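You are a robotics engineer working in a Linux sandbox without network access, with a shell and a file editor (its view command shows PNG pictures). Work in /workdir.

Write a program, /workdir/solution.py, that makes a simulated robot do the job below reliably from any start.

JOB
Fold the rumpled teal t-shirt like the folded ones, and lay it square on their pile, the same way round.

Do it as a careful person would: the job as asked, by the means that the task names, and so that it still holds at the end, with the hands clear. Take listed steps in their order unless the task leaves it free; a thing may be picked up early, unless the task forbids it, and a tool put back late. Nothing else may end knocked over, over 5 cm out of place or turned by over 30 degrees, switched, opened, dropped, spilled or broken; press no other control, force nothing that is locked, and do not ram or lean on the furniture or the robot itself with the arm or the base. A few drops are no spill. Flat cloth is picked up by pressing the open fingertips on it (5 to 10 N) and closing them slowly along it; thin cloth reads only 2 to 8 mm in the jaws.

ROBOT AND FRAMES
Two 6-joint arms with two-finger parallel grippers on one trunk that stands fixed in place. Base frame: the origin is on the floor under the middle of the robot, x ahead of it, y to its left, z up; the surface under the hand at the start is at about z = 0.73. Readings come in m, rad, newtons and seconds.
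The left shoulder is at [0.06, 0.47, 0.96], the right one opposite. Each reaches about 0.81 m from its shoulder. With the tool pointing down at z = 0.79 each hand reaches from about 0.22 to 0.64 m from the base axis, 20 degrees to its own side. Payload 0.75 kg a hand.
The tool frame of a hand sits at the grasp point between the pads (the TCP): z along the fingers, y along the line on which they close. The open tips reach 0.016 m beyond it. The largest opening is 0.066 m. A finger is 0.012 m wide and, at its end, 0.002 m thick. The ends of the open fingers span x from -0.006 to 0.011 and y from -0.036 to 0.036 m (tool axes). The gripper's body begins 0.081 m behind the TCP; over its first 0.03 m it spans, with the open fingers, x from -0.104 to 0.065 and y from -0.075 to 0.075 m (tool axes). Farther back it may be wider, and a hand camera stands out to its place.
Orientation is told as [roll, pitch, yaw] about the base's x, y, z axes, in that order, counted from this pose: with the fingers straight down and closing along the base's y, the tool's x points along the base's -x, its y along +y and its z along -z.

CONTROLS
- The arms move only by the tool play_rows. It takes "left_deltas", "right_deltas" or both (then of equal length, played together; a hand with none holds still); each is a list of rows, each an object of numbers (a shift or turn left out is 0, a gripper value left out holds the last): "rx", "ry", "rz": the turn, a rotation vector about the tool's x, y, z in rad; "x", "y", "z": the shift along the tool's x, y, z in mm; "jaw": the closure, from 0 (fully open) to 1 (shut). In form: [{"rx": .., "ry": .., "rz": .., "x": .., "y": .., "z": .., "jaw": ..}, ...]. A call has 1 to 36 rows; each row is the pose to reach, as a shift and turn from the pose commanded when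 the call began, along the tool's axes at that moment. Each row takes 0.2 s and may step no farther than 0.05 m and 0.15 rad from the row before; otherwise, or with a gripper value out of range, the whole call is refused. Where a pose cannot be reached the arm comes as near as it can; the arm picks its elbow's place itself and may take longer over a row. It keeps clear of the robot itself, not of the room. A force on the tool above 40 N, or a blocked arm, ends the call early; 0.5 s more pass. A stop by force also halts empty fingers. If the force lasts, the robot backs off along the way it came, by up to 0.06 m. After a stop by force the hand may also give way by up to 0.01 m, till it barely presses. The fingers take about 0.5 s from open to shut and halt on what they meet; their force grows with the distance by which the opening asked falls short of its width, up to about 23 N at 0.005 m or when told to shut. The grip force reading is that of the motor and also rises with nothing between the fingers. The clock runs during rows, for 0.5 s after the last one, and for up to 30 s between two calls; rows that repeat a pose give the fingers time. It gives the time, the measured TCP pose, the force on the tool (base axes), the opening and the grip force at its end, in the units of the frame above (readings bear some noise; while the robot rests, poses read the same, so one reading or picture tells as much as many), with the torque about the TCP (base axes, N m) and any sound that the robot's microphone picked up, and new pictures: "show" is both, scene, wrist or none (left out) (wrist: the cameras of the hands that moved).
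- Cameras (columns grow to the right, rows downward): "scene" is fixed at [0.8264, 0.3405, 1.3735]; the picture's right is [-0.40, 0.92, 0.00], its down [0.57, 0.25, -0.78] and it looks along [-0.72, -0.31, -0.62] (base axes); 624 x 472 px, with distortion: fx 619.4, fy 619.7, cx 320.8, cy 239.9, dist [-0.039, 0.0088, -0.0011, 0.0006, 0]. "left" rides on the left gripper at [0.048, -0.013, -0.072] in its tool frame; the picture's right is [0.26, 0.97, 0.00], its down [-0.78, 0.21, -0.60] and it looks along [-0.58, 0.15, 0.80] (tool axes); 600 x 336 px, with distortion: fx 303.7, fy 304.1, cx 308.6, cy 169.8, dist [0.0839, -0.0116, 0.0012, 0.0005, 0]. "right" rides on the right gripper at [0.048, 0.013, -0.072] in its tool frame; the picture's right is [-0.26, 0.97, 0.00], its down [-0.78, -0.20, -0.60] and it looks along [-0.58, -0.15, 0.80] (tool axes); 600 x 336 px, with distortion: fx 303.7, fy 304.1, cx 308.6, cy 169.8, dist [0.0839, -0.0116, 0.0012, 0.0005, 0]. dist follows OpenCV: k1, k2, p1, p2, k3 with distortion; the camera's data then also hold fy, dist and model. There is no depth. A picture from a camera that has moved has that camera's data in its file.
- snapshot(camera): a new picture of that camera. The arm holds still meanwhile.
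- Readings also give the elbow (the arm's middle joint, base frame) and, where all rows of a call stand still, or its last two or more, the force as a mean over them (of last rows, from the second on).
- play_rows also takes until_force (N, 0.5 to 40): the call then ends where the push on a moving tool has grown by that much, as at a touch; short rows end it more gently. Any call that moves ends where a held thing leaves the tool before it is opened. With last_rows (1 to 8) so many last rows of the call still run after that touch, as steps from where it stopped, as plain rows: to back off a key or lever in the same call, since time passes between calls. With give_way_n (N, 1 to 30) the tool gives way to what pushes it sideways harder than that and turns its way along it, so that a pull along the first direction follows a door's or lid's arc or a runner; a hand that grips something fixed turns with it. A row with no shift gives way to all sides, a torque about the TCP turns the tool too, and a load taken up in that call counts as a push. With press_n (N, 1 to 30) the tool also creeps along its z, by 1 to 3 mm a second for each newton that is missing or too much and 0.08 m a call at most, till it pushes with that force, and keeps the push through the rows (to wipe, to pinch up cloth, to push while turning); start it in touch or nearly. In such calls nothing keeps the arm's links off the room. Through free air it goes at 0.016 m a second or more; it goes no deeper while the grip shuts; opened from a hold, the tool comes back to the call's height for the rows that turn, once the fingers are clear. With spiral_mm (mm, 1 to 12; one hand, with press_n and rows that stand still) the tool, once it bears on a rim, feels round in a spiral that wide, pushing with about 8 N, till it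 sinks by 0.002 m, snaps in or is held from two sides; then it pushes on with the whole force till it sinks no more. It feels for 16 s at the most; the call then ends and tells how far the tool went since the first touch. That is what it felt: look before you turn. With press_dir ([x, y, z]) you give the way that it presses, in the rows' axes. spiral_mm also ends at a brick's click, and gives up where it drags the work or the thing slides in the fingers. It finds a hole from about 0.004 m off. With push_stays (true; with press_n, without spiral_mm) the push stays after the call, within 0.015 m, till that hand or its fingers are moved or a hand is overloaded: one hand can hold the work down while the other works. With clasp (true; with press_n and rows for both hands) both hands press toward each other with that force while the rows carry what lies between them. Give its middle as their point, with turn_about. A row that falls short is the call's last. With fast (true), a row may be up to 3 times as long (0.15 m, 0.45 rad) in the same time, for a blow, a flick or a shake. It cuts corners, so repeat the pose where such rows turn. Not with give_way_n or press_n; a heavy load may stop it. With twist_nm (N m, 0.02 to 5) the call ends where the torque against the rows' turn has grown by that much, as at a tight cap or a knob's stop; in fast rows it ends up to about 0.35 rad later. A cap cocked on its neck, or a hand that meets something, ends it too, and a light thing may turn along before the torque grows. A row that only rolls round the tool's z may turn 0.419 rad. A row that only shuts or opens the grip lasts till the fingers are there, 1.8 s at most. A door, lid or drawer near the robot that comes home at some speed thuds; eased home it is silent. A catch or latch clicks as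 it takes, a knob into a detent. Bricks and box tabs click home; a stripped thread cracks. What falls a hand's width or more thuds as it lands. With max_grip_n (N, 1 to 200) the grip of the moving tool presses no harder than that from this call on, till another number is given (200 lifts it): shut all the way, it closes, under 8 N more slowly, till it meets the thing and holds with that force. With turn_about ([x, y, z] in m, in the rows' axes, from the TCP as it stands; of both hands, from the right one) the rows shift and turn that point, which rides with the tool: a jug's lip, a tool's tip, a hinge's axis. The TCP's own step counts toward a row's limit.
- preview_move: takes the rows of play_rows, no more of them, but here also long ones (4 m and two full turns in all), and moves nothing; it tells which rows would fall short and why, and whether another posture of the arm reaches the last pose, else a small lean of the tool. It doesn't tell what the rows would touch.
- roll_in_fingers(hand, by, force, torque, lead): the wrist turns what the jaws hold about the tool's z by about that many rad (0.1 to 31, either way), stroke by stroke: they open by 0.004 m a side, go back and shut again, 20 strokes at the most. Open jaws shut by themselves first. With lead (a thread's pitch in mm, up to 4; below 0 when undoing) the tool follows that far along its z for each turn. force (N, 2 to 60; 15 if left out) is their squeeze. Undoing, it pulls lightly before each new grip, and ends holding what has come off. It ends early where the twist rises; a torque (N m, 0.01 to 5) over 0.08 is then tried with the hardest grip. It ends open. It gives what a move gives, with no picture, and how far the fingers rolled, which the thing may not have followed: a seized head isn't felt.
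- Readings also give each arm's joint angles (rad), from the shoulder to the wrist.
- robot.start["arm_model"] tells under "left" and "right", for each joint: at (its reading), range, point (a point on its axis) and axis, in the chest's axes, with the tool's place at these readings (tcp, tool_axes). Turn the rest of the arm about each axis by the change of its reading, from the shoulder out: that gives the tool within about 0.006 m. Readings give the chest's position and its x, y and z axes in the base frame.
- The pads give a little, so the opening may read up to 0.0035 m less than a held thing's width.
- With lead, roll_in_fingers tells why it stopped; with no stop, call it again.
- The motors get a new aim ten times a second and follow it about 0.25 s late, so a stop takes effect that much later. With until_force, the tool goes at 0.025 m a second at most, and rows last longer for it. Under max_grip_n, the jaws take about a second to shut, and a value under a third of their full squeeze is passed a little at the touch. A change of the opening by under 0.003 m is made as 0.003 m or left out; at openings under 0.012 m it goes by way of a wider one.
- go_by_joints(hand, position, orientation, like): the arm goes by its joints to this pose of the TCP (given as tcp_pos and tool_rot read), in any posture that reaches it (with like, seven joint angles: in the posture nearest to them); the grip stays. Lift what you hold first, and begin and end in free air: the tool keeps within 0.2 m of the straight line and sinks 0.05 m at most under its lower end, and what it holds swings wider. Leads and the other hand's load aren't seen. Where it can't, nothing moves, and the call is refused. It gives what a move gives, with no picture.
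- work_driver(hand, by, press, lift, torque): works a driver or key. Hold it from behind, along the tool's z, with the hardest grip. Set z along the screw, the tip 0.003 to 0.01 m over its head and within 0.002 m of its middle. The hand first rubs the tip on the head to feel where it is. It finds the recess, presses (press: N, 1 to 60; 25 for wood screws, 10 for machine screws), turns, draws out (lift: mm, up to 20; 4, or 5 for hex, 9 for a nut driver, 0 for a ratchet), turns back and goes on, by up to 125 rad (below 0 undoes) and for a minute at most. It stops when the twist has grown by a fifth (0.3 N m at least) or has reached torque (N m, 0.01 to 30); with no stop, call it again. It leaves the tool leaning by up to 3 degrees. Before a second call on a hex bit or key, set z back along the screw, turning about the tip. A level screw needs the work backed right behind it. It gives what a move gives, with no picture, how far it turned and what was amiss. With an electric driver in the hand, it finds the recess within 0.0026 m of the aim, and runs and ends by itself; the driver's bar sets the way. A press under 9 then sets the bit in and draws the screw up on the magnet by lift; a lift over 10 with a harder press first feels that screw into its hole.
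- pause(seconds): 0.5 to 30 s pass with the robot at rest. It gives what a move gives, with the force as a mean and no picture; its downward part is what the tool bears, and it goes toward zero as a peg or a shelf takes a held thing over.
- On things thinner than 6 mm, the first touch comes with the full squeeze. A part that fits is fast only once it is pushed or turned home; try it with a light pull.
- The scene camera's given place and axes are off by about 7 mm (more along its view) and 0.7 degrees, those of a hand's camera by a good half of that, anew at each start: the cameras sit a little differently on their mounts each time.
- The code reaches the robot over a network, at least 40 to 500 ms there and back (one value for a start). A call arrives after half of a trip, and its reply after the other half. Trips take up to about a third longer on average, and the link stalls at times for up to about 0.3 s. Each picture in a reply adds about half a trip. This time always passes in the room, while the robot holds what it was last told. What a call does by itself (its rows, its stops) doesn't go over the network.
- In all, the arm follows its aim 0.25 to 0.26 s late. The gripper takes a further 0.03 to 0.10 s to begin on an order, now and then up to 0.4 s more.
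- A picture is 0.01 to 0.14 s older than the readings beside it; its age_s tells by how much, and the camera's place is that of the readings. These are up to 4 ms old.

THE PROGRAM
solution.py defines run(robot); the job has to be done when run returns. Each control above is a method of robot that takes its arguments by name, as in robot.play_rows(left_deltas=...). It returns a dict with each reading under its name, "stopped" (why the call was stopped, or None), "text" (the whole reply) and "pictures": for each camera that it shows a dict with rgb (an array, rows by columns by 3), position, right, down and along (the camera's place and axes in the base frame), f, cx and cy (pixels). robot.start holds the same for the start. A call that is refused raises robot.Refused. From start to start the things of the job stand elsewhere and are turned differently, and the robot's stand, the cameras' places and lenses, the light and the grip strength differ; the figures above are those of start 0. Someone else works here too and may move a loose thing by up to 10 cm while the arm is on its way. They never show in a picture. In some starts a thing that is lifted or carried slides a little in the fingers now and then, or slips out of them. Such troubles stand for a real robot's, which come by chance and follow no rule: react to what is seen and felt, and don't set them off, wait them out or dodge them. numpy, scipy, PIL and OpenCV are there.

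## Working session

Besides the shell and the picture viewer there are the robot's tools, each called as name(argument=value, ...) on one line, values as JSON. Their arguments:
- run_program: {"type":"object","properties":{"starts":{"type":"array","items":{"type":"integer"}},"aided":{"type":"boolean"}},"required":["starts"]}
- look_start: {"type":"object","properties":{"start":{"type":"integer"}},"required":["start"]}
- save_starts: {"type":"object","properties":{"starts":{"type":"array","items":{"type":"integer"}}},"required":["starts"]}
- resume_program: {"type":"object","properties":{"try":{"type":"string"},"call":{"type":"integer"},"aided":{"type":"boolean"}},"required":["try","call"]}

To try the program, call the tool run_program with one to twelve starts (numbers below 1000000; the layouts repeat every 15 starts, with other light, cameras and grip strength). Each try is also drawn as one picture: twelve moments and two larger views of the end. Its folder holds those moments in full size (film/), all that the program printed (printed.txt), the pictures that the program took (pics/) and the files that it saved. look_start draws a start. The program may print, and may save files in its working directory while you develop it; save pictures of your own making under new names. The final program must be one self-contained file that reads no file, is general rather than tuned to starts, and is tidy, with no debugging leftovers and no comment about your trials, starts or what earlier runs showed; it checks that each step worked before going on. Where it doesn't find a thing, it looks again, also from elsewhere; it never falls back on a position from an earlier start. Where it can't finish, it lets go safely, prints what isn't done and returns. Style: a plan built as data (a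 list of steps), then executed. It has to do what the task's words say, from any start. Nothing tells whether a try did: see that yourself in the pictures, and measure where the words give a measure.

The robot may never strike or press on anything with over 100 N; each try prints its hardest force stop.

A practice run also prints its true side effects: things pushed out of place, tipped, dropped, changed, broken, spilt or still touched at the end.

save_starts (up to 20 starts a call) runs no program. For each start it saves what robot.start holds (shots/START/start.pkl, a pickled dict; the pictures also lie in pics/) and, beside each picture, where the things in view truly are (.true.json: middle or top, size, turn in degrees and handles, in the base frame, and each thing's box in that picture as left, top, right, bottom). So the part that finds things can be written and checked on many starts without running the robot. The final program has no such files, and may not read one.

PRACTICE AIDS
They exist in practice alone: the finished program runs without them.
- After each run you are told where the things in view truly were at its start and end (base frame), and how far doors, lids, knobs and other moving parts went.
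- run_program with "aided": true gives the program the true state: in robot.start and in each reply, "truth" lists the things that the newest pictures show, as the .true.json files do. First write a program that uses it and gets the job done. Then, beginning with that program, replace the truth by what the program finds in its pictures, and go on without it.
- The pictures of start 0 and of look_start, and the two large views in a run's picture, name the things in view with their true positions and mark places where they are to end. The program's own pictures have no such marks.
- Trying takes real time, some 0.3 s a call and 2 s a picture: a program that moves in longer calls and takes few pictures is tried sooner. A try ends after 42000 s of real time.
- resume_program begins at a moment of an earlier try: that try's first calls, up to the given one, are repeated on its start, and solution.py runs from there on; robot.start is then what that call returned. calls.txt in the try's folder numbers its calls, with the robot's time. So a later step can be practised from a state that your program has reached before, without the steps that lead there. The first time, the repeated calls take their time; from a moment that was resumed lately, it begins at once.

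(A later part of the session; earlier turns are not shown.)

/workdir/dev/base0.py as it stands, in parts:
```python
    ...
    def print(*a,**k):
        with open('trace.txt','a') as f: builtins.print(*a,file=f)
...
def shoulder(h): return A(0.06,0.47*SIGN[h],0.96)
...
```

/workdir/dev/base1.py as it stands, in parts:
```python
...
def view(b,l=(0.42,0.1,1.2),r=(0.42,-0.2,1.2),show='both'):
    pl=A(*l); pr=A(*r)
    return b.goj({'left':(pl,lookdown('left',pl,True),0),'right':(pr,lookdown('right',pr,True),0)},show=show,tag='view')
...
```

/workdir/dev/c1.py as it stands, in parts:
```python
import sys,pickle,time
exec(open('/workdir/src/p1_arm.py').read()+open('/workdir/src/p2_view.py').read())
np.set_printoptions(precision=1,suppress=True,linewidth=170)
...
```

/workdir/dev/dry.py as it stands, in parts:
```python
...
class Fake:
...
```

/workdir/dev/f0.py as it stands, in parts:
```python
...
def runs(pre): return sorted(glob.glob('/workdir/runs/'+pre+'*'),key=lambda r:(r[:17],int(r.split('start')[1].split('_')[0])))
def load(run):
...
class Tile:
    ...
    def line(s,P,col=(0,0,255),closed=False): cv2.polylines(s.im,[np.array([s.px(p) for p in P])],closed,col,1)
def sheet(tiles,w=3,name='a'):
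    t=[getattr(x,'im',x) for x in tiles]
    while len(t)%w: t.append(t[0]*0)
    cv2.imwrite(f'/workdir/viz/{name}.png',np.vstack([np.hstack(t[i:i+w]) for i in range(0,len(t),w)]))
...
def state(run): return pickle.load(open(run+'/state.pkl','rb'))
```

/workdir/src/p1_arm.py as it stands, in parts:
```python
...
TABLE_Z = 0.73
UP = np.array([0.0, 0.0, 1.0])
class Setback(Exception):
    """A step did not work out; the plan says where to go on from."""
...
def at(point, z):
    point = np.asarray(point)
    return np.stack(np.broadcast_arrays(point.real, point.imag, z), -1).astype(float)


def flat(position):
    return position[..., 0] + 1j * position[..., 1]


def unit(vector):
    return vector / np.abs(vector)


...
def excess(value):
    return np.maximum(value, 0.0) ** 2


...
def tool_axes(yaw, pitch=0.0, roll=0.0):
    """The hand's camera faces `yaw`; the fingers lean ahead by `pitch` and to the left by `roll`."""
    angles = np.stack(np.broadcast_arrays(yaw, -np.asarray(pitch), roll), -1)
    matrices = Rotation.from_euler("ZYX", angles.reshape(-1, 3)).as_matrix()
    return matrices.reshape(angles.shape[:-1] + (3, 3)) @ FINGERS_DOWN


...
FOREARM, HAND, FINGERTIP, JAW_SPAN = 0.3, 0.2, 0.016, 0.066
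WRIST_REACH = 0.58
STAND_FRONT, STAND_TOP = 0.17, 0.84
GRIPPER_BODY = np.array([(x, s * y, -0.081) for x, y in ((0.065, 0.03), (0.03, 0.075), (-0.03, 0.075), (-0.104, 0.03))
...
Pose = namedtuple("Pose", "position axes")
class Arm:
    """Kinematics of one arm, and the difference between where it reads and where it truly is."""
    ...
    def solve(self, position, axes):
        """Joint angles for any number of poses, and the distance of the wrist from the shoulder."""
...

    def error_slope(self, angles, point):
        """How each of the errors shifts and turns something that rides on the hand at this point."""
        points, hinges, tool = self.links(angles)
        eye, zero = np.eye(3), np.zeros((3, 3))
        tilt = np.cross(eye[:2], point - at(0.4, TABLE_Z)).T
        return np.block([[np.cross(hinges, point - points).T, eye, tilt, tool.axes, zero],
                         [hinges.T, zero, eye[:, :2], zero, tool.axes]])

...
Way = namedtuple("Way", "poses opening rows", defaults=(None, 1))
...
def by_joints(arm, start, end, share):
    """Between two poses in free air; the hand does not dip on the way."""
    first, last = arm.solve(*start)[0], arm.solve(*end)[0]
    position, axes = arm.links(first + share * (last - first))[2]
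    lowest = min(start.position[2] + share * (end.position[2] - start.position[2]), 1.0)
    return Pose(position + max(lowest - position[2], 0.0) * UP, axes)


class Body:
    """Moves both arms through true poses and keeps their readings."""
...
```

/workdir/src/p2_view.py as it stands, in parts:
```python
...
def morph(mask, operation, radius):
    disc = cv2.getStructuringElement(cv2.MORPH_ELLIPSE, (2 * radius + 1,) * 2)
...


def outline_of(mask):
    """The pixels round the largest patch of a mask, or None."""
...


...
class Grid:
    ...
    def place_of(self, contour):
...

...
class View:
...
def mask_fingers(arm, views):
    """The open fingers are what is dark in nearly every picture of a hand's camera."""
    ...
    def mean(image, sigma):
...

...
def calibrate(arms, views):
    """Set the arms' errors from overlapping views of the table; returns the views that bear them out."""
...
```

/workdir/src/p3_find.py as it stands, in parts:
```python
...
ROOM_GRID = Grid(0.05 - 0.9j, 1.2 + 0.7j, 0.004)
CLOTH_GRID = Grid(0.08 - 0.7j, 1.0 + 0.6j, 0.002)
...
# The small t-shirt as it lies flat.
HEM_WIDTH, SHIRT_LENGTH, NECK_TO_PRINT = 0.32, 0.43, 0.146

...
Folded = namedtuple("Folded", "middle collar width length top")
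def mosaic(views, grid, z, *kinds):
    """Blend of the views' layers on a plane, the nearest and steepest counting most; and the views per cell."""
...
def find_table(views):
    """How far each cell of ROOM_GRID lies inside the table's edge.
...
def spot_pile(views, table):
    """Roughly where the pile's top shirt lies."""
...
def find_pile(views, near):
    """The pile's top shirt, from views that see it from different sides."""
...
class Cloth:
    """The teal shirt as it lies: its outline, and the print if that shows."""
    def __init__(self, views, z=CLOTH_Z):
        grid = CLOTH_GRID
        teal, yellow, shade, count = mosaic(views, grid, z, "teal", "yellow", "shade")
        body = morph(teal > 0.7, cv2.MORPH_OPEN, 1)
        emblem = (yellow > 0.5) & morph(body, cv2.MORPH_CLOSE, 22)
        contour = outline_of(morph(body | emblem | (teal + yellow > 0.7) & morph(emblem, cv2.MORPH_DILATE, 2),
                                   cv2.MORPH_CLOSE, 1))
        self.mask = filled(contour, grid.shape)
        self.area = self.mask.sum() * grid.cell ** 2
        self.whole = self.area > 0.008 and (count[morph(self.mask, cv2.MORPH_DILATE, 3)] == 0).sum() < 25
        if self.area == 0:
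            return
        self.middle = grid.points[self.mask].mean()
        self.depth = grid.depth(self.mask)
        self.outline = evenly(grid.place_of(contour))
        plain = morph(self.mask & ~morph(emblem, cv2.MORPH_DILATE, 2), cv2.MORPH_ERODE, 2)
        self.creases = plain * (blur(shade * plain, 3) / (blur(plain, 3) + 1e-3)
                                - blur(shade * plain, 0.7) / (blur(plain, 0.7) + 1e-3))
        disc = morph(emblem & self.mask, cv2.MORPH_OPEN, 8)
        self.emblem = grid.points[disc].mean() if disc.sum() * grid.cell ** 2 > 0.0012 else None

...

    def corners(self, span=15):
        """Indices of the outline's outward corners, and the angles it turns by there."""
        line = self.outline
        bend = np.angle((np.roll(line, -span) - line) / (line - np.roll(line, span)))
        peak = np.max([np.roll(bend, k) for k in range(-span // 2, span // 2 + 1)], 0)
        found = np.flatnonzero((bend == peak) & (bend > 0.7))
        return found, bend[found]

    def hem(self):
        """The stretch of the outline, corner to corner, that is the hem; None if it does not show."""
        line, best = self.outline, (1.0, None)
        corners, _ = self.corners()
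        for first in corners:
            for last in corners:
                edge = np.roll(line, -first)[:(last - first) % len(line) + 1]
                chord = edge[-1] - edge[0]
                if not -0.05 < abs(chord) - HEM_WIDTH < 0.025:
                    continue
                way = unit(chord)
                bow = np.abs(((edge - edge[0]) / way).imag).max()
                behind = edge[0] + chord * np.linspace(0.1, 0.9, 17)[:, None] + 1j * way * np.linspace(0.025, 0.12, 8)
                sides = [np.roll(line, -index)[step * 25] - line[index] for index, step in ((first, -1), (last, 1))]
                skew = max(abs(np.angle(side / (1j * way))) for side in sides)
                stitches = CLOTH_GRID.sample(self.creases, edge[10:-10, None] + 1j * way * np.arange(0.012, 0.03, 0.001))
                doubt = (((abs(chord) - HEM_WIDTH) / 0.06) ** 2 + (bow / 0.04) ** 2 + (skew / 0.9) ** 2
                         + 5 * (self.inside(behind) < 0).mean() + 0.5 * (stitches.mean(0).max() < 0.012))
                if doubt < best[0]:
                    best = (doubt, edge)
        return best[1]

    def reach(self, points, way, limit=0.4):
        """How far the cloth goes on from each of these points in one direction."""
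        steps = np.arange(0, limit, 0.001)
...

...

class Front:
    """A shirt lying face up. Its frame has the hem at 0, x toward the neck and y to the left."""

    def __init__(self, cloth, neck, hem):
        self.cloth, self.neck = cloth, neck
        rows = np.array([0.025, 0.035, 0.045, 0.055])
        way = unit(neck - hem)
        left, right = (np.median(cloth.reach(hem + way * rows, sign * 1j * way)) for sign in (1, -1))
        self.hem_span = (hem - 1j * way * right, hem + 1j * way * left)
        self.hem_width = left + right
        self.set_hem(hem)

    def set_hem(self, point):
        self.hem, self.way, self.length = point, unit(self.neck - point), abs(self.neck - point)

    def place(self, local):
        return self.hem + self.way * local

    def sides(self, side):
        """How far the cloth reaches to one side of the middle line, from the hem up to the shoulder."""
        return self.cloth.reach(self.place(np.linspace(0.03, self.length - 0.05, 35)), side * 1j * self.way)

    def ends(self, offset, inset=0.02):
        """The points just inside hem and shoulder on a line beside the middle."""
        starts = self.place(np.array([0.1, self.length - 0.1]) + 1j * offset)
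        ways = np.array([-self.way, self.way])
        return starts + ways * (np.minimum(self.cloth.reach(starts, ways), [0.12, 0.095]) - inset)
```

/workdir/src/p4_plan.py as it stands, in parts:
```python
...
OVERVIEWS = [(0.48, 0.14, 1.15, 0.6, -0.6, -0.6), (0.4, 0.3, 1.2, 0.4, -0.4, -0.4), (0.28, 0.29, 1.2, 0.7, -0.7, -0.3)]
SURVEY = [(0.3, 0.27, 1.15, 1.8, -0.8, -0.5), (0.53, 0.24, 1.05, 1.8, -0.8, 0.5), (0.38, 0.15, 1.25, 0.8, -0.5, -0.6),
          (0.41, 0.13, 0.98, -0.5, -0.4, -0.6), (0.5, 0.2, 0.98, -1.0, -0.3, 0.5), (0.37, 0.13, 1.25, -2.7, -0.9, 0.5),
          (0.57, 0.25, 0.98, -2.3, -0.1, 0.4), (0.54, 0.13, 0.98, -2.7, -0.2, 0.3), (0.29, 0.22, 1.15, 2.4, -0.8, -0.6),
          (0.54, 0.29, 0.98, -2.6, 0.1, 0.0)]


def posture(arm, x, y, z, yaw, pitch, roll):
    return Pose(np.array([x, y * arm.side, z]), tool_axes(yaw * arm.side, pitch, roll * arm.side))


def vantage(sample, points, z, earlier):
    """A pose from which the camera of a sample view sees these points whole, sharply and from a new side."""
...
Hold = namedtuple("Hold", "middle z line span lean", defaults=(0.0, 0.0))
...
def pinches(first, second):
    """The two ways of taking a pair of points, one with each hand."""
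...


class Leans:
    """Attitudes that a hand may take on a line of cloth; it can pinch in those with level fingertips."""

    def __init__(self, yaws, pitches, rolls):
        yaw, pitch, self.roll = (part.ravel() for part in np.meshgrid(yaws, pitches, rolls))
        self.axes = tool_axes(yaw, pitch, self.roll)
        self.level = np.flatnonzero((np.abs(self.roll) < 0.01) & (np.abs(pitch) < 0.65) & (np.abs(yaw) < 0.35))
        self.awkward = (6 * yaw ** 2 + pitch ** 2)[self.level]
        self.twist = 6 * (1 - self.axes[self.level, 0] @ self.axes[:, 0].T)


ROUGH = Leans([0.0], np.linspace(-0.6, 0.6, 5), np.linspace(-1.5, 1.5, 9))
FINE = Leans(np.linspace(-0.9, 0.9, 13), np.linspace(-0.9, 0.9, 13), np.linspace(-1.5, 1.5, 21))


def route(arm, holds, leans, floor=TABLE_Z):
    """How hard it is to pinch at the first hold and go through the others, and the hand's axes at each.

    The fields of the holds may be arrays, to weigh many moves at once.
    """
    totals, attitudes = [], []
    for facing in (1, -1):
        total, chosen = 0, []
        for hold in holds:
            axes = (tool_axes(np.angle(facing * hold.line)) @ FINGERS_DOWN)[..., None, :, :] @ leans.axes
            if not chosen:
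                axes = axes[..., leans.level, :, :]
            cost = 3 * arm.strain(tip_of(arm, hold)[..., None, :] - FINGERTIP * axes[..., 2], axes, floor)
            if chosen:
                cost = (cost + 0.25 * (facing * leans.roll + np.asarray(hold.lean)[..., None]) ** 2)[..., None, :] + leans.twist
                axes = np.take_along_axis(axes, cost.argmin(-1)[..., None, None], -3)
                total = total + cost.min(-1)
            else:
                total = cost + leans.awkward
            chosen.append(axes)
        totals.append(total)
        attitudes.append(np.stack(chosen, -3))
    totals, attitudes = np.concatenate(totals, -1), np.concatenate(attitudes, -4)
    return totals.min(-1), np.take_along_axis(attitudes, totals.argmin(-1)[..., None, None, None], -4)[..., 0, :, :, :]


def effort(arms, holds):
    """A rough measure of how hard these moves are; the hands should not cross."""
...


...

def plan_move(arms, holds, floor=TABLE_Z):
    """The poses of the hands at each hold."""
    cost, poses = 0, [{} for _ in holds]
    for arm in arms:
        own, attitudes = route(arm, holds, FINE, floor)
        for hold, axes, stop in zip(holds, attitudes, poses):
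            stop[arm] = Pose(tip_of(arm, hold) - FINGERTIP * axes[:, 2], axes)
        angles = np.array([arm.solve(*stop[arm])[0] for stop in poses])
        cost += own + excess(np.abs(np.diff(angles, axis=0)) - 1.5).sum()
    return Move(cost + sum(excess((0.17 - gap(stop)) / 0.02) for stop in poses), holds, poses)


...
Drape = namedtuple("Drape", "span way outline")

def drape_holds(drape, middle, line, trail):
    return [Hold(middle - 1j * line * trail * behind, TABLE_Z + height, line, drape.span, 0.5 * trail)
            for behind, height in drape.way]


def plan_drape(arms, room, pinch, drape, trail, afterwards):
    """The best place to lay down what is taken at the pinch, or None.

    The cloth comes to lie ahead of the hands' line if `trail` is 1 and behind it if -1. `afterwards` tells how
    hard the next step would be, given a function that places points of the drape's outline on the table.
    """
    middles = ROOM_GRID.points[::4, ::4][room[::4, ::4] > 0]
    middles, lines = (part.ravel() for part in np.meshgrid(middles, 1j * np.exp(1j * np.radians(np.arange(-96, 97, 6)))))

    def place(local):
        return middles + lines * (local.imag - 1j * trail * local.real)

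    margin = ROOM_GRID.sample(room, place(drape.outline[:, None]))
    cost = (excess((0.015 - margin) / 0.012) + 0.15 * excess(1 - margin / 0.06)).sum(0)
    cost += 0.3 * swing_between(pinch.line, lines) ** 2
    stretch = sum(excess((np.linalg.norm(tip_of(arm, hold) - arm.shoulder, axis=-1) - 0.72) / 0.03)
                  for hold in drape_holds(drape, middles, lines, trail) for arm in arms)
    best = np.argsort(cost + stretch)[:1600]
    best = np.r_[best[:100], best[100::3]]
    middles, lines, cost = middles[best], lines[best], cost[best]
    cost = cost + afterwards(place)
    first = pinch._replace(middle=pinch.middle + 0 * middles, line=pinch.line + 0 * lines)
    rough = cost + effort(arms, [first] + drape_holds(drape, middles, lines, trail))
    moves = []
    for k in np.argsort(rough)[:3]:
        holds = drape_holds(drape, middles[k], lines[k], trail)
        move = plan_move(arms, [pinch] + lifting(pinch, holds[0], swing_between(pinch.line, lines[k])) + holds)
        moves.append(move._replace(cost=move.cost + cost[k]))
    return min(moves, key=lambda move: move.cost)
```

```bash
cd /workdir; python - <<'E'
s=open('src/p3_find.py').read()
s=s.replace("= 0.32, 0.43, 0.146","= 0.312, 0.43, 0.146").replace("if not -0.05 < abs(chord) - HEM_WIDTH < 0.025:","if not -0.045 < abs(chord) - HEM_WIDTH < 0.03:")
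s=s.replace('''    def corners(self, span=15):''','''    def has_moved(self, views):
        """Whether these views show bare table where the cloth lay."""
        wood, _ = mosaic(views, CLOTH_GRID, TABLE_Z, "wood")
        yellow, _ = mosaic(views, CLOTH_GRID, TABLE_Z, "yellow")
        return morph((wood > 0.8) & (yellow < 0.2) & (self.depth > 0.01) & self.plain, cv2.MORPH_OPEN, 3).sum() > 80

    def tips(self, inset):
        """Two points just inside the ends of the cloth's longest extent."""
        spans = self.outline[:, None] - self.outline
        first, last = self.outline[list(np.unravel_index(np.abs(spans).argmax(), spans.shape))]
        cells = CLOTH_GRID.points[self.mask]
        return [tip + inset * unit(cells[np.abs(cells - tip) < 0.04].mean() - tip) for tip in (first, last)]

    def corners(self, span=15):''')
s=s.replace('''        plain = morph(self.mask & ~morph(emblem''','''        self.plain = plain = morph(self.mask & ~morph(emblem''')
a=s.index("class Front:")
s=s[:a]+'''class Front:
    """A shirt lying face up. Its frame has the hem at 0, x toward the neck and y to the left."""

    def __init__(self, cloth, neck, hem):
        self.cloth, self.neck = cloth, neck
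        self.set_hem(hem)
        left, right = (np.median(self.sides(side)[:5]) for side in (1, -1))
        middle = (left - right) / 2
        if 0.215 < left + right < HEM_WIDTH - 0.03:
            middle = left - HEM_WIDTH / 2 if left > right else HEM_WIDTH / 2 - right
        if abs(middle) < 0.025:
            self.set_hem(self.place(1j * middle))

    def set_hem(self, point):
        self.hem, self.way, self.length = point, unit(self.neck - point), abs(self.neck - point)

    def place(self, local):
        return self.hem + self.way * local

    def sides(self, side):
        """How far the cloth reaches to one side of the middle line, from the hem up to the shoulder."""
        return self.cloth.reach(self.place(np.linspace(0.03, self.length - 0.05, 35)), side * 1j * self.way)

    def ends(self, offset, inset=0.02):
        """The points just inside hem and shoulder on a line beside the middle."""
        starts = self.place(np.array([0.1, self.length - 0.1]) + 1j * offset)
        ways = np.array([-self.way, self.way])
        return starts + ways * (np.minimum(self.cloth.reach(starts, ways), [0.12, 0.095]) - inset)
'''
open('src/p3_find.py','w').write(s)
s=open('src/p4_plan.py').read()
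s=s.replace('''def drape_holds(drape, middle, line, trail):
    return [Hold(middle - 1j * line * trail * behind, TABLE_Z + height, line, drape.span, 0.5 * trail)
''','''def drape_holds(drape, middle, line, trail, floor=TABLE_Z):
    return [Hold(middle - 1j * line * trail * behind, floor + height, line, drape.span, 0.5 * trail)
''')
s=s.replace('''The best place to lay down what is taken at the pinch, or None.''','''The best move that takes the cloth at the pinch and lays it down again within the room.''')
open('src/p4_plan.py','w').write(s)
E
cat > src/p5_job.py <<'E'


# ---------------------------------------------------------------- the job

def mirrored(*points):
    return np.r_[points, np.conj(points)]


SHAKE = Drape(0.44, [(0.34, 0.33), (0.29, 0.22), (0.0, 0.025)], mirrored(0.22j, 0.27 + 0.17j))
FLATTEN = Drape(0.29, [(0.41, 0.45), (0.29, 0.35), (0.04, 0.05), (0.0, 0.02)],
                mirrored(-0.01 + 0.16j, 0.33 + 0.19j, 0.42 + 0.1j))
FOLD = Drape(None, [(0.31, 0.33), (0.17, 0.18), (0.04, 0.05), (0.0, 0.02)], mirrored(0.21j, 0.26 + 0.2j, 0.29 + 0.12j))
TUCK = Drape(None, [(0.015, 0.05), (0.06, 0.11), (0.11, 0.135), (0.06, 0.075), (0.015, 0.035), (-0.015, 0.02)], None)
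STACK = Drape(0.0, [(0.24, 0.26), (0.227, 0.225), (0.015, 0.025), (0.0, 0.012)], None)
FOLD_STRETCH = 0.015
FOLD_OPENING = 0.035
HALF_FROM_NECK = 0.222
CREST = 0.03
PINCH_HEIGHT = 0.001


def corners_of(folded, margin=0.0):
    local = np.array([1, 1, -1, -1]) * (folded.length / 2 + margin) + np.array([1j, -1j, -1j, 1j]) * (folded.width / 2 + margin)
    return folded.middle + folded.collar * local


def shifted(poses, shift):
    return {arm: Pose(pose.position + shift, pose.axes) for arm, pose in poses.items()}


def cheapest(moves):
    return min(moves, key=lambda move: move.cost)


class Job:
    def __init__(self, robot):
        self.body = Body(robot)
        self.arms = self.body.arms
        self.samples = {}
        self.table = self.pile = self.room = self.cloth = self.front = None

    # -------------------------------------------------------- looking

    def view_from(self, poses):
        self.body.move(Way(poses, JAW_SPAN), Way(poses), between=by_joints, show="wrist")
        views = self.body.views()
        self.samples.update((view.arm, view) for view in views)
        return views

    def views_from(self, postures):
        return [view for numbers in postures for view in self.view_from({arm: posture(arm, *numbers) for arm in self.arms})]

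    def nearest_arm(self, point):
        return min(self.arms, key=lambda arm: abs(flat(arm.shoulder) - point))

    def close_views(self, points, z, count, earlier=()):
        arm, views = self.nearest_arm(points.mean()), list(earlier)
        for _ in range(count):
            views += self.view_from({arm: vantage(self.samples[arm], points, z, views)})
        return views

    def survey(self):
        views = self.views_from(SURVEY)
        for arm in self.arms:
            mask_fingers(arm, views)
        calibrate(self.arms, views)
        self.table = find_table(views)
        self.measure_pile(spot_pile(views, self.table))

    def measure_pile(self, near):
        views = self.close_views(near + 0.14 * np.exp(0.25j * np.pi * np.arange(8)), TABLE_Z + 0.05, 3)
        self.set_pile(find_pile(views, near))

    def set_pile(self, pile):
        self.pile = pile
        local = (ROOM_GRID.points - pile.middle) / pile.collar
        beside = np.maximum(np.abs(local.real) - pile.length / 2, np.abs(local.imag) - pile.width / 2)
        self.room = np.minimum(self.table, beside - 0.04)

    def look(self):
        self.cloth = Cloth(self.views_from(OVERVIEWS))
        self.front = self.cloth.front()

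    # -------------------------------------------------------- handling cloth

    def pinch(self, poses, opening):
        body = self.body
        poses = {arm: Pose(pose.position + (PINCH_HEIGHT + 0.008 * abs(pose.axes[2, 0])) * UP, pose.axes)
                 for arm, pose in poses.items()}
        body.move(Way(shifted(poses, 0.14 * UP), opening), between=by_joints)
        body.move(Way(shifted(poses, 0.035 * UP), rows=4), show="wrist")
        if self.cloth.has_moved(body.views()):
            body.move(Way(shifted(poses, 0.16 * UP)))
            raise Setback("the shirt has been moved")
        poses = {arm: Pose(pose.position + arm.goal.position - arm.pose().position, pose.axes) for arm, pose in poses.items()}
        body.move(Way(shifted(poses, 0.012 * UP)), Way(poses, rows=2), Way(poses, 0.0, rows=3))
        if min(arm.width for arm in poses) < 0.0008:
            self.let_go(poses)
            raise Setback("a pinch came up empty")

    def let_go(self, arms, away=0j):
        poses = {arm: arm.goal for arm in arms}
        self.body.move(Way(poses, 0.03), Way(shifted(poses, at(away, 0.025)), rows=2), Way(shifted(poses, at(away, 0.14))))

    def perform(self, move, opening, hang):
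        """Pinch, carry and let go; a call ends at hold number `hang`, where the grip is checked."""
        self.pinch(move.poses[0], opening)
        ways = [Way(poses) for poses in move.poses[1:]]
        stopped = self.body.move(*ways[:hang]) or self.body.move(*ways[hang:])
        if stopped:
            self.body.move(ways[-1])
        last = move.holds[-1]
        self.let_go(move.poses[0], 0.015 * unit(last.middle - move.holds[-2].middle))
        if stopped:
            raise Setback(stopped)

    def pinch_effort(self, first, second):
        return np.min([effort(self.arms, [hold]) for hold in pinches(first, second)], 0)

    def takes(self, first, second):
        """The ways of pinching two points that are not much harder than the easiest."""
        holds = pinches(first, second)
        efforts = [effort(self.arms, [hold]) for hold in holds]
        return [hold for hold, own in zip(holds, efforts) if own < min(efforts) + 4]

    # -------------------------------------------------------- steps

    def shake_out(self):
        def afterwards(place):
            return self.pinch_effort(place(0.25 + 0.145j), place(0.25 - 0.145j))

        move = cheapest(plan_drape(self.arms, self.room, pinch, SHAKE, 1, afterwards) for pinch in self.takes(*self.cloth.tips(0.024)))
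        self.perform(move, 0.04, -len(SHAKE.way) + 1)

    def lay_flat(self):
        def afterwards(place):
            return np.min([self.pinch_effort(place(0.015 + offset), place(0.385 + offset)) for offset in (0.09j, -0.09j)], 0)

        hem = self.cloth.hem()
        way = unit(hem[-1] - hem[0])
        first, last = hem[0] + way * (0.014 + 0.007j), hem[-1] + way * (-0.014 + 0.007j)
        emblem = self.cloth.emblem
        face_up = emblem is not None and ((emblem - first) / way).imag > 0.24 and self.cloth.reach(emblem, 1j * way) > 0.08
        drape = FLATTEN
        move = cheapest(plan_drape(self.arms, self.room, pinch, drape, (1 if face_up else -1) * -np.sign((pinch.line / way).real), afterwards)
                        for pinch in self.takes(first, last))
        self.perform(move, 0.035, -len(drape.way) + 1)

    @property
    def half_width(self):
        return self.pile.width / 2 + 0.005

    def tuck_holds(self, pinch, inward):
        trail = np.sign((inward / (-1j * pinch.line)).real)
        return [pinch] + drape_holds(TUCK._replace(span=pinch.span + FOLD_STRETCH), pinch.middle, pinch.line, trail)

    def fold_side(self):
        width, stacker = 2 * self.half_width, self.nearest_arm(self.pile.middle)

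        def afterwards(place):
            ends, inward = (place(width + 0.19j), place(width - 0.19j)), place(0) - place(1)
            return (np.min([effort(self.arms, self.tuck_holds(pinch, inward)) for pinch in pinches(*ends)], 0)
                    + effort([stacker], [Hold(place(width / 2), TABLE_Z, inward)]))

        front, moves = self.front, []
        for side in self.sides_to_fold():
            for pinch in self.takes(*front.ends(side * self.half_width)):
                trail = np.sign((-side * 1j * front.way / (-1j * pinch.line)).real)
                moves.append(plan_drape(self.arms, self.room, pinch, FOLD._replace(span=pinch.span + FOLD_STRETCH), trail, afterwards))
        self.perform(cheapest(moves), FOLD_OPENING, -len(FOLD.way) + 1)

    def sides_to_fold(self):
        return [1, -1]

    def tuck_side(self):
        front = self.front
        side = max((1, -1), key=lambda side: np.median(front.sides(side)))
        move = cheapest(plan_move(self.arms, self.tuck_holds(pinch, -side * 1j * front.way))
                        for pinch in self.takes(*front.ends(side * self.half_width)))
        self.perform(move, FOLD_OPENING, 3)

    def stack(self):
        front, pile = self.front, self.pile
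        arm = self.nearest_arm(pile.middle)
        offset = (front.sides(1).mean() - front.sides(-1).mean()) / 2
        pinch = Hold(front.place(front.length - HALF_FROM_NECK + 1j * offset), TABLE_Z, 1j * front.way)
        holds = drape_holds(STACK, pile.middle + pile.collar * (CREST - 0.112), 1j * pile.collar, 1, pile.top)
        swing = np.angle(pile.collar / front.way)
        clear = pinch._replace(z=holds[0].z)
        moves = [plan_move([arm], [pinch, pinch._replace(z=TABLE_Z + 0.1), clear]
                           + [clear._replace(middle=pinch.middle + share * (holds[0].middle - pinch.middle), line=pinch.line * np.exp(1j * share * angle))
                              for share in np.arange(1, 8) / 8] + holds)
                 for angle in (swing, swing - 2 * np.pi * np.sign(swing))]
        self.perform(cheapest(moves), JAW_SPAN, -len(STACK.way) + 1)
E
python - <<'E'
exec(open('/workdir/dev/f0.py').read())
a=Arm('left',1)
for n in sorted(SURVEY+OVERVIEWS,key=lambda n:a.solve(*posture(a,*n))[0][5]): print(n,a.solve(*posture(a,*n))[0])
E
```

```text
(0.3, 0.27, 1.15, 1.8, -0.8, -0.5) [-0.699 -0.682  2.113  0.009  0.798 -2.717]
(0.53, 0.24, 1.05, 1.8, -0.8, 0.5) [-0.159  0.721  0.763 -0.912  1.832 -1.914]
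(0.38, 0.15, 1.25, 0.8, -0.5, -0.6) [-0.56   0.075  1.009 -0.531  1.494 -1.633]
(0.48, 0.14, 1.15, 0.6, -0.6, -0.6) [-0.402  0.439  0.861 -0.771  1.536 -1.289]
(0.28, 0.29, 1.2, 0.7, -0.7, -0.3) [-0.198 -0.22   1.52  -0.787  1.92  -1.261]
(0.4, 0.3, 1.2, 0.4, -0.4, -0.4) [-0.185  0.168  0.977 -0.616  2.012 -0.933]
(0.41, 0.13, 0.98, -0.5, -0.4, -0.6) [-0.533  0.683  0.964 -0.634  1.817 -0.214]
(0.5, 0.2, 0.98, -1.0, -0.3, 0.5) [-0.756  0.669  0.938  0.56   1.677  0.341]
(0.37, 0.13, 1.25, -2.7, -0.9, 0.5) [-1.137  0.004  1.229  0.799  1.301  1.839]
(0.57, 0.25, 0.98, -2.3, -0.1, 0.4) [-0.392  0.43   1.291 -0.05   1.012  1.946]
(0.54, 0.13, 0.98, -2.7, -0.2, 0.3) [-0.624  0.598  0.996  0.025  1.189  2.101]
(0.29, 0.22, 1.15, 2.4, -0.8, -0.6) [-1.314 -0.321  1.887  0.944  1.381  2.214]
(0.54, 0.29, 0.98, -2.6, 0.1, 0.0) [-0.329  0.633  0.896 -0.077  1.676  2.265]
```

```bash
cd /workdir; python - <<'E'
s=open('src/p4_plan.py').read()
a=s.index("SURVEY = ["); b=s.index("def posture")
s=s[:a]+'''SURVEY = [(0.3, 0.27, 1.15, 1.8, -0.8, -0.5), (0.53, 0.24, 1.05, 1.8, -0.8, 0.5), (0.38, 0.15, 1.25, 0.8, -0.5, -0.6),
          *OVERVIEWS, (0.41, 0.13, 0.98, -0.5, -0.4, -0.6), (0.5, 0.2, 0.98, -1.0, -0.3, 0.5),
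          (0.57, 0.25, 0.98, -2.3, -0.1, 0.4), (0.54, 0.13, 0.98, -2.7, -0.2, 0.3), (0.54, 0.29, 0.98, -2.6, 0.1, 0.0),
          (0.37, 0.13, 1.25, -2.7, -0.9, 0.5), (0.29, 0.22, 1.15, 2.4, -0.8, -0.6)]


'''+s[b:]
open('src/p4_plan.py','w').write(s)
E
cat > dev/g1.py <<'E'
# synthetic pipeline through the planner
exec(open('/workdir/dev/f0.py').read())
sys.path.insert(0,'/workdir/dev'); from dry import Fake
class SC:
    emblem=None
    def has_moved(s,v): return False
    def hem(s): return s.h
class SF(Front):
    def __init__(s,hem,way,w): s.neck=hem+0.43*way; s.set_hem(hem); s.w=w
    def sides(s,side): return np.full(35,s.w[side])
    def ends(s,o): return s.place(np.array([0.02,0.39])+1j*o)
T=[]
R=[r for r in runs('011') if len(sys.argv)<2 or r[-3:] in sys.argv[1:]]
for r in R:
    log,arms,views=load(r); S=state(r); V=views(4,5,6)
    f=Fake(globals(),log[0]); job=Job(f); job.table=S['table']; job.set_pile(Folded(*S['pile'])); job.views_from(OVERVIEWS[-1:])
    job.cloth=Cloth(V); job.cloth.has_moved=lambda v:False
    t=Tile(V,0.52-0.08j,0.52,0.73,400,r[-3:]); t.line(ROOM_GRID.place_of(outline_of(job.room>0)),(255,255,255),True)
    M=[]; P=job.perform
    def perform(move,*a): M.append(move); print('  cost %.1f'%move.cost,'%.0fs'%(time.time()-t0),end=''); P(move,*a); job.views_from(OVERVIEWS)
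    job.perform=perform; print(r[-3:],end='')
    def frame():
        h,p=M[-1].holds[-1],M[-1].holds[-2]; return h.middle,unit(p.middle-h.middle),h.line
    t0=time.time(); job.shake_out(); m,a,l=frame(); t.line(m+a*np.array([0.22j,-0.22j,0.25-0.16j,0.25+0.16j]),(0,0,0),True)
    job.cloth=SC(); job.cloth.h=m+a*np.array([0.25-0.156j,0.25+0.156j])
    t0=time.time(); job.lay_flat(); m,a,l=frame(); t.line(m+a*np.array([0.156j,-0.156j,0.3-0.156j,0.33-0.22j,0.43,0.33+0.22j,0.3+0.156j]),(0,0,255),True)
    job.front=F=SF(m,a,{1:0.156,-1:0.156})
    t0=time.time(); job.fold_side(); m,a,l=frame(); p=M[-1].holds[0]; way=F.way*l/p.line; side=int(np.sign(((p.middle-F.hem)/F.way).imag))
    job.front=F=SF(m+a*0.092-way*0.205,way,{side:0.092,-side:0.156}); t.line(F.place(np.array([0.092j,0.41+0.092j,0.43,0.33-0.22j,0.3-0.156j,-0.156j]).real+1j*side*np.array([0.092j,0.41+0.092j,0.43,0.33-0.22j,0.3-0.156j,-0.156j]).imag),(255,0,0),True)
    t0=time.time(); job.tuck_side(); job.front=SF(F.hem,way,{1:0.092,-1:0.092})
    if S['pile'][0].real<0.7: t0=time.time(); job.stack()
    print('  bad',f.bad,'t',round(f.t)); T.append(t)
sheet(T,4)
E
timeout 570 python dev/g1.py 2>&1 | cut -c1-200 | head -70
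```

```text
105Traceback (most recent call last):
  File "/workdir/dev/g1.py", line 24, in <module>
    t0=time.time(); job.shake_out(); m,a,l=frame(); t.line(m+a*np.array([0.22j,-0.22j,0.25-0.16j,0.25+0.16j]),(0,0,0),True)
                    ~~~~~~~~~~~~~^^
  File "<string>", line 1042, in shake_out
  File "<string>", line 1033, in takes
  File "<string>", line 832, in effort
  File "<string>", line 832, in <genexpr>
  File "<string>", line 827, in route
    return arr[_make_along_axis_idx(arr_shape, indices, axis)]
               ~~~~~~~~~~~~~~~~~~~~^^^^^^^^^^^^^^^^^^^^^^^^^^
    raise ValueError(
        "`indices` and `arr` must have the same number of dimensions")
ValueError: `indices` and `arr` must have the same number of dimensions
```

```bash
cd /workdir; sed -i 's/totals.argmin(-1)\[..., None, None, None\], -4)/totals.argmin(-1)[..., None, None, None, None], -4)/' src/p4_plan.py; timeout 570 python dev/g1.py 2>&1 | cut -c1-200 | head -70
```

```text
105  cost 166.2 0s   BAD row right 12 [ 0.476 -0.04   0.947] [ 0.91  0.97  0.42 -0.33  1.65  1.3 ] 0.602
   BAD row right 13 [ 0.472 -0.017  0.928] [ 0.96  1.08  0.29 -0.41  1.65  1.29] 0.605
   BAD row right 14 [0.465 0.005 0.908] [ 1.02  1.17  0.2  -0.5   1.64  1.28] 0.607
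   BAD row right 15 [0.455 0.026 0.889] [ 1.07  1.22  0.2  -0.58  1.58  1.3 ] 0.607
   BAD row right 0 [0.462 0.039 0.862] [ 1.07  1.27  0.2  -0.58  1.54  1.33] 0.618
   BAD row right 1 [0.469 0.052 0.836] [ 1.07  1.31  0.2  -0.59  1.5   1.35] 0.631
   BAD row right 2 [0.476 0.065 0.81 ] [ 1.07  1.35  0.2  -0.59  1.47  1.38] 0.645
   BAD row right 3 [0.483 0.078 0.784] [ 1.07  1.39  0.2  -0.59  1.43  1.4 ] 0.659
   BAD row right 0 [0.483 0.078 0.761] [ 1.07  1.43  0.2  -0.59  1.41  1.42] 0.66
   BAD row right 1 [0.483 0.078 0.755] [ 1.07  1.44  0.2  -0.59  1.4   1.42] 0.661
   BAD row right 2 [0.483 0.078 0.749] [ 1.07  1.44  0.2  -0.59  1.39  1.43] 0.661
   BAD row right 3 [0.483 0.078 0.749] [ 1.07  1.44  0.2  -0.59  1.39  1.43] 0.661
   BAD row right 4 [0.483 0.078 0.749] [ 1.07  1.44  0.2  -0.59  1.39  1.43] 0.661
   BAD row right 5 [0.483 0.078 0.749] [ 1.07  1.44  0.2  -0.59  1.39  1.43] 0.661
   BAD row right 0 [0.483 0.077 0.762] [ 1.07  1.43  0.2  -0.6   1.29  1.48] 0.637
   BAD row right 1 [0.482 0.075 0.775] [ 1.07  1.42  0.2  -0.61  1.19  1.54] 0.615
  cost 6.2 0s  cost 8.9 2s  cost 0.4 0s   BAD row left 5 [0.551 0.258 0.905] [-0.36  1.05  0.4  -0.14  1.96 -2.07] 0.603
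   BAD row left 0 [0.551 0.251 0.918] [-0.36  1.02  0.41 -0.18  1.95 -2.03] 0.603
   BAD row left 1 [0.55  0.244 0.93 ] [-0.36  0.99  0.42 -0.21  1.94 -2.  ] 0.602
  bad 19 t 110
106  cost 3.5 0s  cost 4.7 0s  cost 2.8 2s  cost 0.0 0s  cost 0.2 0s  bad 0 t 137
107  cost 0.3 0s  cost 1.8 0s  cost 2.8 2s  cost 0.0 0s  cost 0.1 0s  bad 0 t 128
108  cost 0.3 0s  cost 1.4 0s  cost 1.5 2s  cost 0.0 0s  cost 0.1 0s  bad 0 t 131
109  cost 18.6 0s  cost 6.8 0s  cost 1.8 2s  cost 0.2 0s   BAD row right 5 [ 0.588 -0.198  0.906] [ 0.43  1.06  0.34  0.15  1.7  -1.33] 0.604
   BAD row right 0 [ 0.585 -0.193  0.918] [ 0.43  1.03  0.36  0.18  1.7  -1.2 ] 0.604
   BAD row right 1 [ 0.582 -0.189  0.93 ] [ 0.42  1.    0.38  0.21  1.69 -1.07] 0.603
   BAD row right 2 [ 0.579 -0.185  0.942] [ 0.42  0.97  0.41  0.24  1.69 -0.94] 0.603
  bad 4 t 104
110  cost 8.2 0s   BAD row right 8 [ 0.381 -0.284  0.817] [ 0.74  0.23  2.38 -1.45  0.4  -2.89] 0.279
   BAD row right 4 [ 0.296 -0.302  0.87 ] [ 0.95 -0.14  2.6  -1.07  0.57 -3.12] 0.219
   BAD row right 5 [ 0.296 -0.302  0.908] [ 0.95 -0.27  2.54 -0.86  0.67  2.9 ] 0.235
  cost 1.8 0s  cost 2.8 2s  cost 0.0 0s   BAD row left 5 [0.51  0.173 0.905] [-0.53  1.1   0.3  -0.16  2.   -2.15] 0.605
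   BAD row left 0 [0.511 0.169 0.919] [-0.52  1.07  0.31 -0.2   1.99 -2.1 ] 0.605
   BAD row left 1 [0.511 0.166 0.932] [-0.51  1.04  0.32 -0.23  1.97 -2.06] 0.605
   BAD row left 2 [0.511 0.162 0.946] [-0.51  1.    0.35 -0.27  1.95 -2.01] 0.604
   BAD row left 3 [0.511 0.159 0.96 ] [-0.5   0.97  0.37 -0.3   1.93 -1.97] 0.604
   BAD row left 4 [0.511 0.156 0.973] [-0.49  0.93  0.4  -0.34  1.91 -1.92] 0.603
  cost 0.2 0s  bad 9 t 126
111  cost 0.2 0s  cost 2.0 0s  cost 2.8 2s  cost 0.0 0s  cost 0.1 0s  bad 0 t 127
112  cost 18.2 0s  cost 7.1 0s  cost 1.8 2s  cost 0.2 0s   BAD row right 5 [ 0.588 -0.198  0.906] [ 0.43  1.05  0.36  0.15  1.69 -1.33] 0.604
   BAD row right 0 [ 0.585 -0.194  0.918] [ 0.43  1.02  0.38  0.18  1.69 -1.2 ] 0.603
   BAD row right 1 [ 0.581 -0.189  0.93 ] [ 0.42  0.99  0.4   0.21  1.68 -1.07] 0.603
  bad 3 t 101
113  cost 123.9 0s   BAD row right 18 [0.424 0.036 0.948] [ 0.77  1.03  0.38  0.59  1.56 -0.87] 0.603
   BAD row right 19 [0.417 0.052 0.927] [ 0.8   1.1   0.32  0.58  1.54 -0.98] 0.605
   BAD row right 20 [0.408 0.067 0.905] [ 0.83  1.16  0.26  0.57  1.52 -1.1 ] 0.606
   BAD row right 21 [0.398 0.081 0.889] [ 0.86  1.22  0.2   0.56  1.51 -1.2 ] 0.607
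   BAD row right 0 [0.404 0.089 0.862] [ 0.86  1.26  0.2   0.56  1.47 -1.23] 0.614
   BAD row right 1 [0.411 0.097 0.836] [ 0.86  1.31  0.2   0.57  1.44 -1.25] 0.622
   BAD row right 2 [0.418 0.105 0.81 ] [ 0.86  1.35  0.2   0.57  1.4  -1.27] 0.631
   BAD row right 3 [0.425 0.112 0.784] [ 0.86  1.39  0.2   0.57  1.37 -1.3 ] 0.641
   BAD row right 0 [0.425 0.112 0.761] [ 0.86  1.43  0.2   0.58  1.34 -1.32] 0.642
   BAD row right 1 [0.425 0.112 0.755] [ 0.86  1.44  0.2   0.58  1.33 -1.32] 0.643
   BAD row right 2 [0.425 0.112 0.749] [ 0.86  1.45  0.2   0.58  1.32 -1.33] 0.643
   BAD row right 3 [0.425 0.112 0.749] [ 0.86  1.45  0.2   0.58  1.32 -1.33] 0.643
   BAD row right 4 [0.425 0.112 0.749] [ 0.86  1.45  0.2   0.58  1.32 -1.33] 0.643
   BAD row right 5 [0.425 0.112 0.749] [ 0.86  1.45  0.2   0.58  1.32 -1.33] 0.643
   BAD row right 0 [0.423 0.111 0.766] [ 0.87  1.42  0.2   0.55  1.21 -1.34] 0.617
  cost 1.9 0s  cost 2.5 2s  cost 0.0 0s   BAD row right 5 [ 0.493 -0.148  0.905] [ 0.58  1.05  0.38  0.18  1.95 -0.95] 0.603
   BAD row right 0 [ 0.494 -0.146  0.919] [ 0.57  1.02  0.4   0.21  1.94 -0.82] 0.603
   BAD row right 1 [ 0.495 -0.144  0.932] [ 0.56  0.99  0.41  0.24  1.92 -0.69] 0.602
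  cost 0.3 0s  bad 18 t 130
114  cost 0.2 0s  cost 1.7 0s  cost 1.6 2s  cost 0.0 0s   BAD row right 5 [ 0.529 -0.22   0.905] [ 0.45  1.04  0.4   0.11  1.97 -1.2 ] 0.603
   BAD row right 0 [ 0.529 -0.215  0.918] [ 0.45  1.02  0.41  0.14  1.96 -1.07] 0.602
   BAD row right 1 [ 0.529 -0.21   0.93 ] [ 0.45  0.99  0.42  0.18  1.95 -0.94] 0.602
  cost 0.1 0s  bad 3 t 143
115  cost 0.4 0s  cost 23.8 0s  cost 1.6 2s  cost 0.0 0s   BAD row left 5 [0.509 0.173 0.905] [-0.53  1.08  0.33 -0.16  1.99 -2.15] 0.605
   BAD row left 0 [0.51  0.169 0.919] [-0.52  1.05  0.34 -0.2   1.97 -2.1 ] 0.604
   BAD row left 1 [0.51  0.166 0.932] [-0.52  1.02  0.35 -0.23  1.96 -2.06] 0.604
   BAD row left 2 [0.511 0.162 0.946] [-0.51  0.99  0.37 -0.27  1.94 -2.01] 0.603
```

```bash
cd /workdir; python - <<'E'
s=open('src/p1_arm.py').read()
s=s.replace('''    def error_slope(self, angles, point):''','''    def within_reach(self, pose):
        """This pose, drawn toward the shoulder if the arm is too short for it."""
        wrist = pose.position - HAND * pose.axes[:, 2] - self.shoulder
        return Pose(pose.position - wrist * max(1 - FULL_STRETCH / np.linalg.norm(wrist), 0.0), pose.axes)

    def error_slope(self, angles, point):''')
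s=s.replace("WRIST_REACH = 0.58\n","WRIST_REACH, FULL_STRETCH = 0.58, 0.598\n")
s=s.replace("    return Pose(position + max(lowest - position[2], 0.0) * UP, axes)","    return arm.within_reach(Pose(position + max(lowest - position[2], 0.0) * UP, axes))")
open('src/p1_arm.py','w').write(s)
s=open('src/p4_plan.py').read()
a=s.index("class Leans"); b=s.index("def route")
s=s[:a]+'''class Leans:
    """Attitudes that a hand may take on a line of cloth, and what it costs to pinch in one and twist to another.

    The hand can pinch where its fingertips are level. `care` tells how much twisting the cloth matters.
    """

    def __init__(self, yaws, pitches, rolls, care):
        yaw, pitch, self.roll = (part.ravel() for part in np.meshgrid(yaws, pitches, rolls))
        self.axes = tool_axes(yaw, pitch, self.roll)
        self.level = np.flatnonzero((np.abs(self.roll) < 0.01) & (np.abs(pitch) < 0.8) & (care * np.abs(yaw) < 2))
        self.awkward = (care * yaw ** 2 + pitch ** 2 + excess((np.abs(pitch) - 0.6) / 0.1))[self.level]
        self.twist = care * (1 - self.axes[self.level, 0] @ self.axes[:, 0].T)


ROUGH = Leans([0.0], np.linspace(-0.6, 0.6, 5), np.linspace(-1.5, 1.5, 9), 6)
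FINE = Leans(np.linspace(-0.9, 0.9, 13), np.linspace(-0.9, 0.9, 13), np.linspace(-1.5, 1.5, 21), 6)
LOOSE = Leans(np.linspace(-1.5, 1.5, 13), np.linspace(-0.9, 0.9, 13), np.linspace(-1.5, 1.5, 11), 0.4)


'''+s[b:]
s=s.replace("def plan_move(arms, holds, floor=TABLE_Z):","def plan_move(arms, holds, leans=FINE):").replace("route(arm, holds, FINE, floor)","route(arm, holds, leans)")
s=s.replace("def route(arm, holds, leans, floor=TABLE_Z):","def route(arm, holds, leans):").replace("axes[..., 2], axes, floor)","axes[..., 2], axes)")
s=s.replace("def plan_drape(arms, room, pinch, drape, trail, afterwards):","def plan_drape(arms, room, pinch, drape, trail, afterwards, leans=FINE):")
s=s.replace('''    first = pinch._replace(middle=pinch.middle + 0 * middles, line=pinch.line + 0 * lines)
    rough = cost + effort(arms, [first] + drape_holds(drape, middles, lines, trail))
''','''    holds = drape_holds(drape, middles, lines, trail)
    rough = cost + effort(arms, [pinch._replace(line=pinch.line + 0 * lines) if leans is FINE else holds[-1]] + holds)
''').replace("np.argsort(rough)[:3]","np.argsort(rough)[:8]").replace("lines[k])) + holds)","lines[k])) + holds, leans)")
open('src/p4_plan.py','w').write(s)
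s=open('src/p5_job.py').read()
s=s.replace("return {arm: Pose(pose.position + shift, pose.axes) for arm, pose in poses.items()}","return {arm: arm.within_reach(Pose(pose.position + shift, pose.axes)) for arm, pose in poses.items()}")
s=s.replace("SHAKE, 1, afterwards) for pinch in self.takes(*self.cloth.tips(0.024)))","SHAKE, 1, afterwards, LOOSE)\n                        for pinch in pinches(*self.cloth.tips(0.024)) if pinch.line.imag > -0.3)")
open('src/p5_job.py','w').write(s)
E
timeout 570 python dev/g1.py 2>&1 | cut -c1-200 | head -70
```

```text
105  cost 5.0 0s  cost 7.6 1s  cost 10.9 3s  cost 0.7 0s  bad 0 t 109
106  cost 0.7 0s  cost 4.8 1s  cost 2.8 3s  cost 0.1 0s  cost 0.2 0s  bad 0 t 137
107  cost 0.3 0s  cost 1.9 1s  cost 2.8 3s  cost 0.0 0s  cost 0.1 0s  bad 0 t 128
108  cost 0.4 0s  cost 1.6 1s  cost 1.5 3s  cost 0.0 0s  cost 0.1 0s  bad 0 t 134
109  cost 7.3 0s  cost 6.7 1s  cost 1.8 3s  cost 0.2 0s  bad 0 t 106
110  cost 0.5 0s  cost 1.9 1s  cost 2.8 3s  cost 0.0 0s  cost 0.2 0s  bad 0 t 127
111  cost 0.3 1s  cost 2.0 1s  cost 2.8 3s  cost 0.0 0s  cost 0.1 0s  bad 0 t 128
112  cost 3.0 1s  cost 7.1 1s  cost 1.8 3s  cost 0.2 0s  bad 0 t 101
113  cost 1.6 1s  cost 1.9 1s  cost 2.5 3s  cost 0.1 0s  cost 0.3 0s  bad 0 t 129
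114  cost 0.2 1s  cost 1.7 1s  cost 1.5 3s  cost 0.1 0s  cost 0.1 0s  bad 0 t 144
115  cost 0.3 1s  cost 16.8 1s  cost 3.2 3s  cost 0.1 0s  cost 0.3 0s  bad 0 t 135
116  cost 102.7 1s   BAD row right 3 [0.563 0.063 0.783] [ 0.79  1.27  0.52  0.14  0.62 -0.2 ] 0.598
   BAD row right 0 [0.562 0.062 0.761] [ 0.79  1.3   0.52  0.15  0.58 -0.21] 0.598
   BAD row right 1 [0.564 0.065 0.754] [ 0.79  1.37  0.41  0.14  0.62 -0.2 ] 0.602
   BAD row right 2 [0.567 0.067 0.748] [ 0.79  1.48  0.2   0.12  0.72 -0.18] 0.607
   BAD row right 3 [0.567 0.067 0.748] [ 0.79  1.48  0.2   0.12  0.72 -0.18] 0.607
   BAD row right 4 [0.567 0.067 0.748] [ 0.79  1.48  0.2   0.12  0.72 -0.18] 0.607
   BAD row right 5 [0.567 0.067 0.748] [ 0.79  1.48  0.2   0.12  0.72 -0.18] 0.607
   BAD row right 0 [0.566 0.067 0.774] [ 0.79  1.26  0.59  0.19  0.47 -0.26] 0.594
  cost 21.3 1s  cost 2.5 3s  cost 0.0 0s  cost 0.3 0s  bad 8 t 132
```

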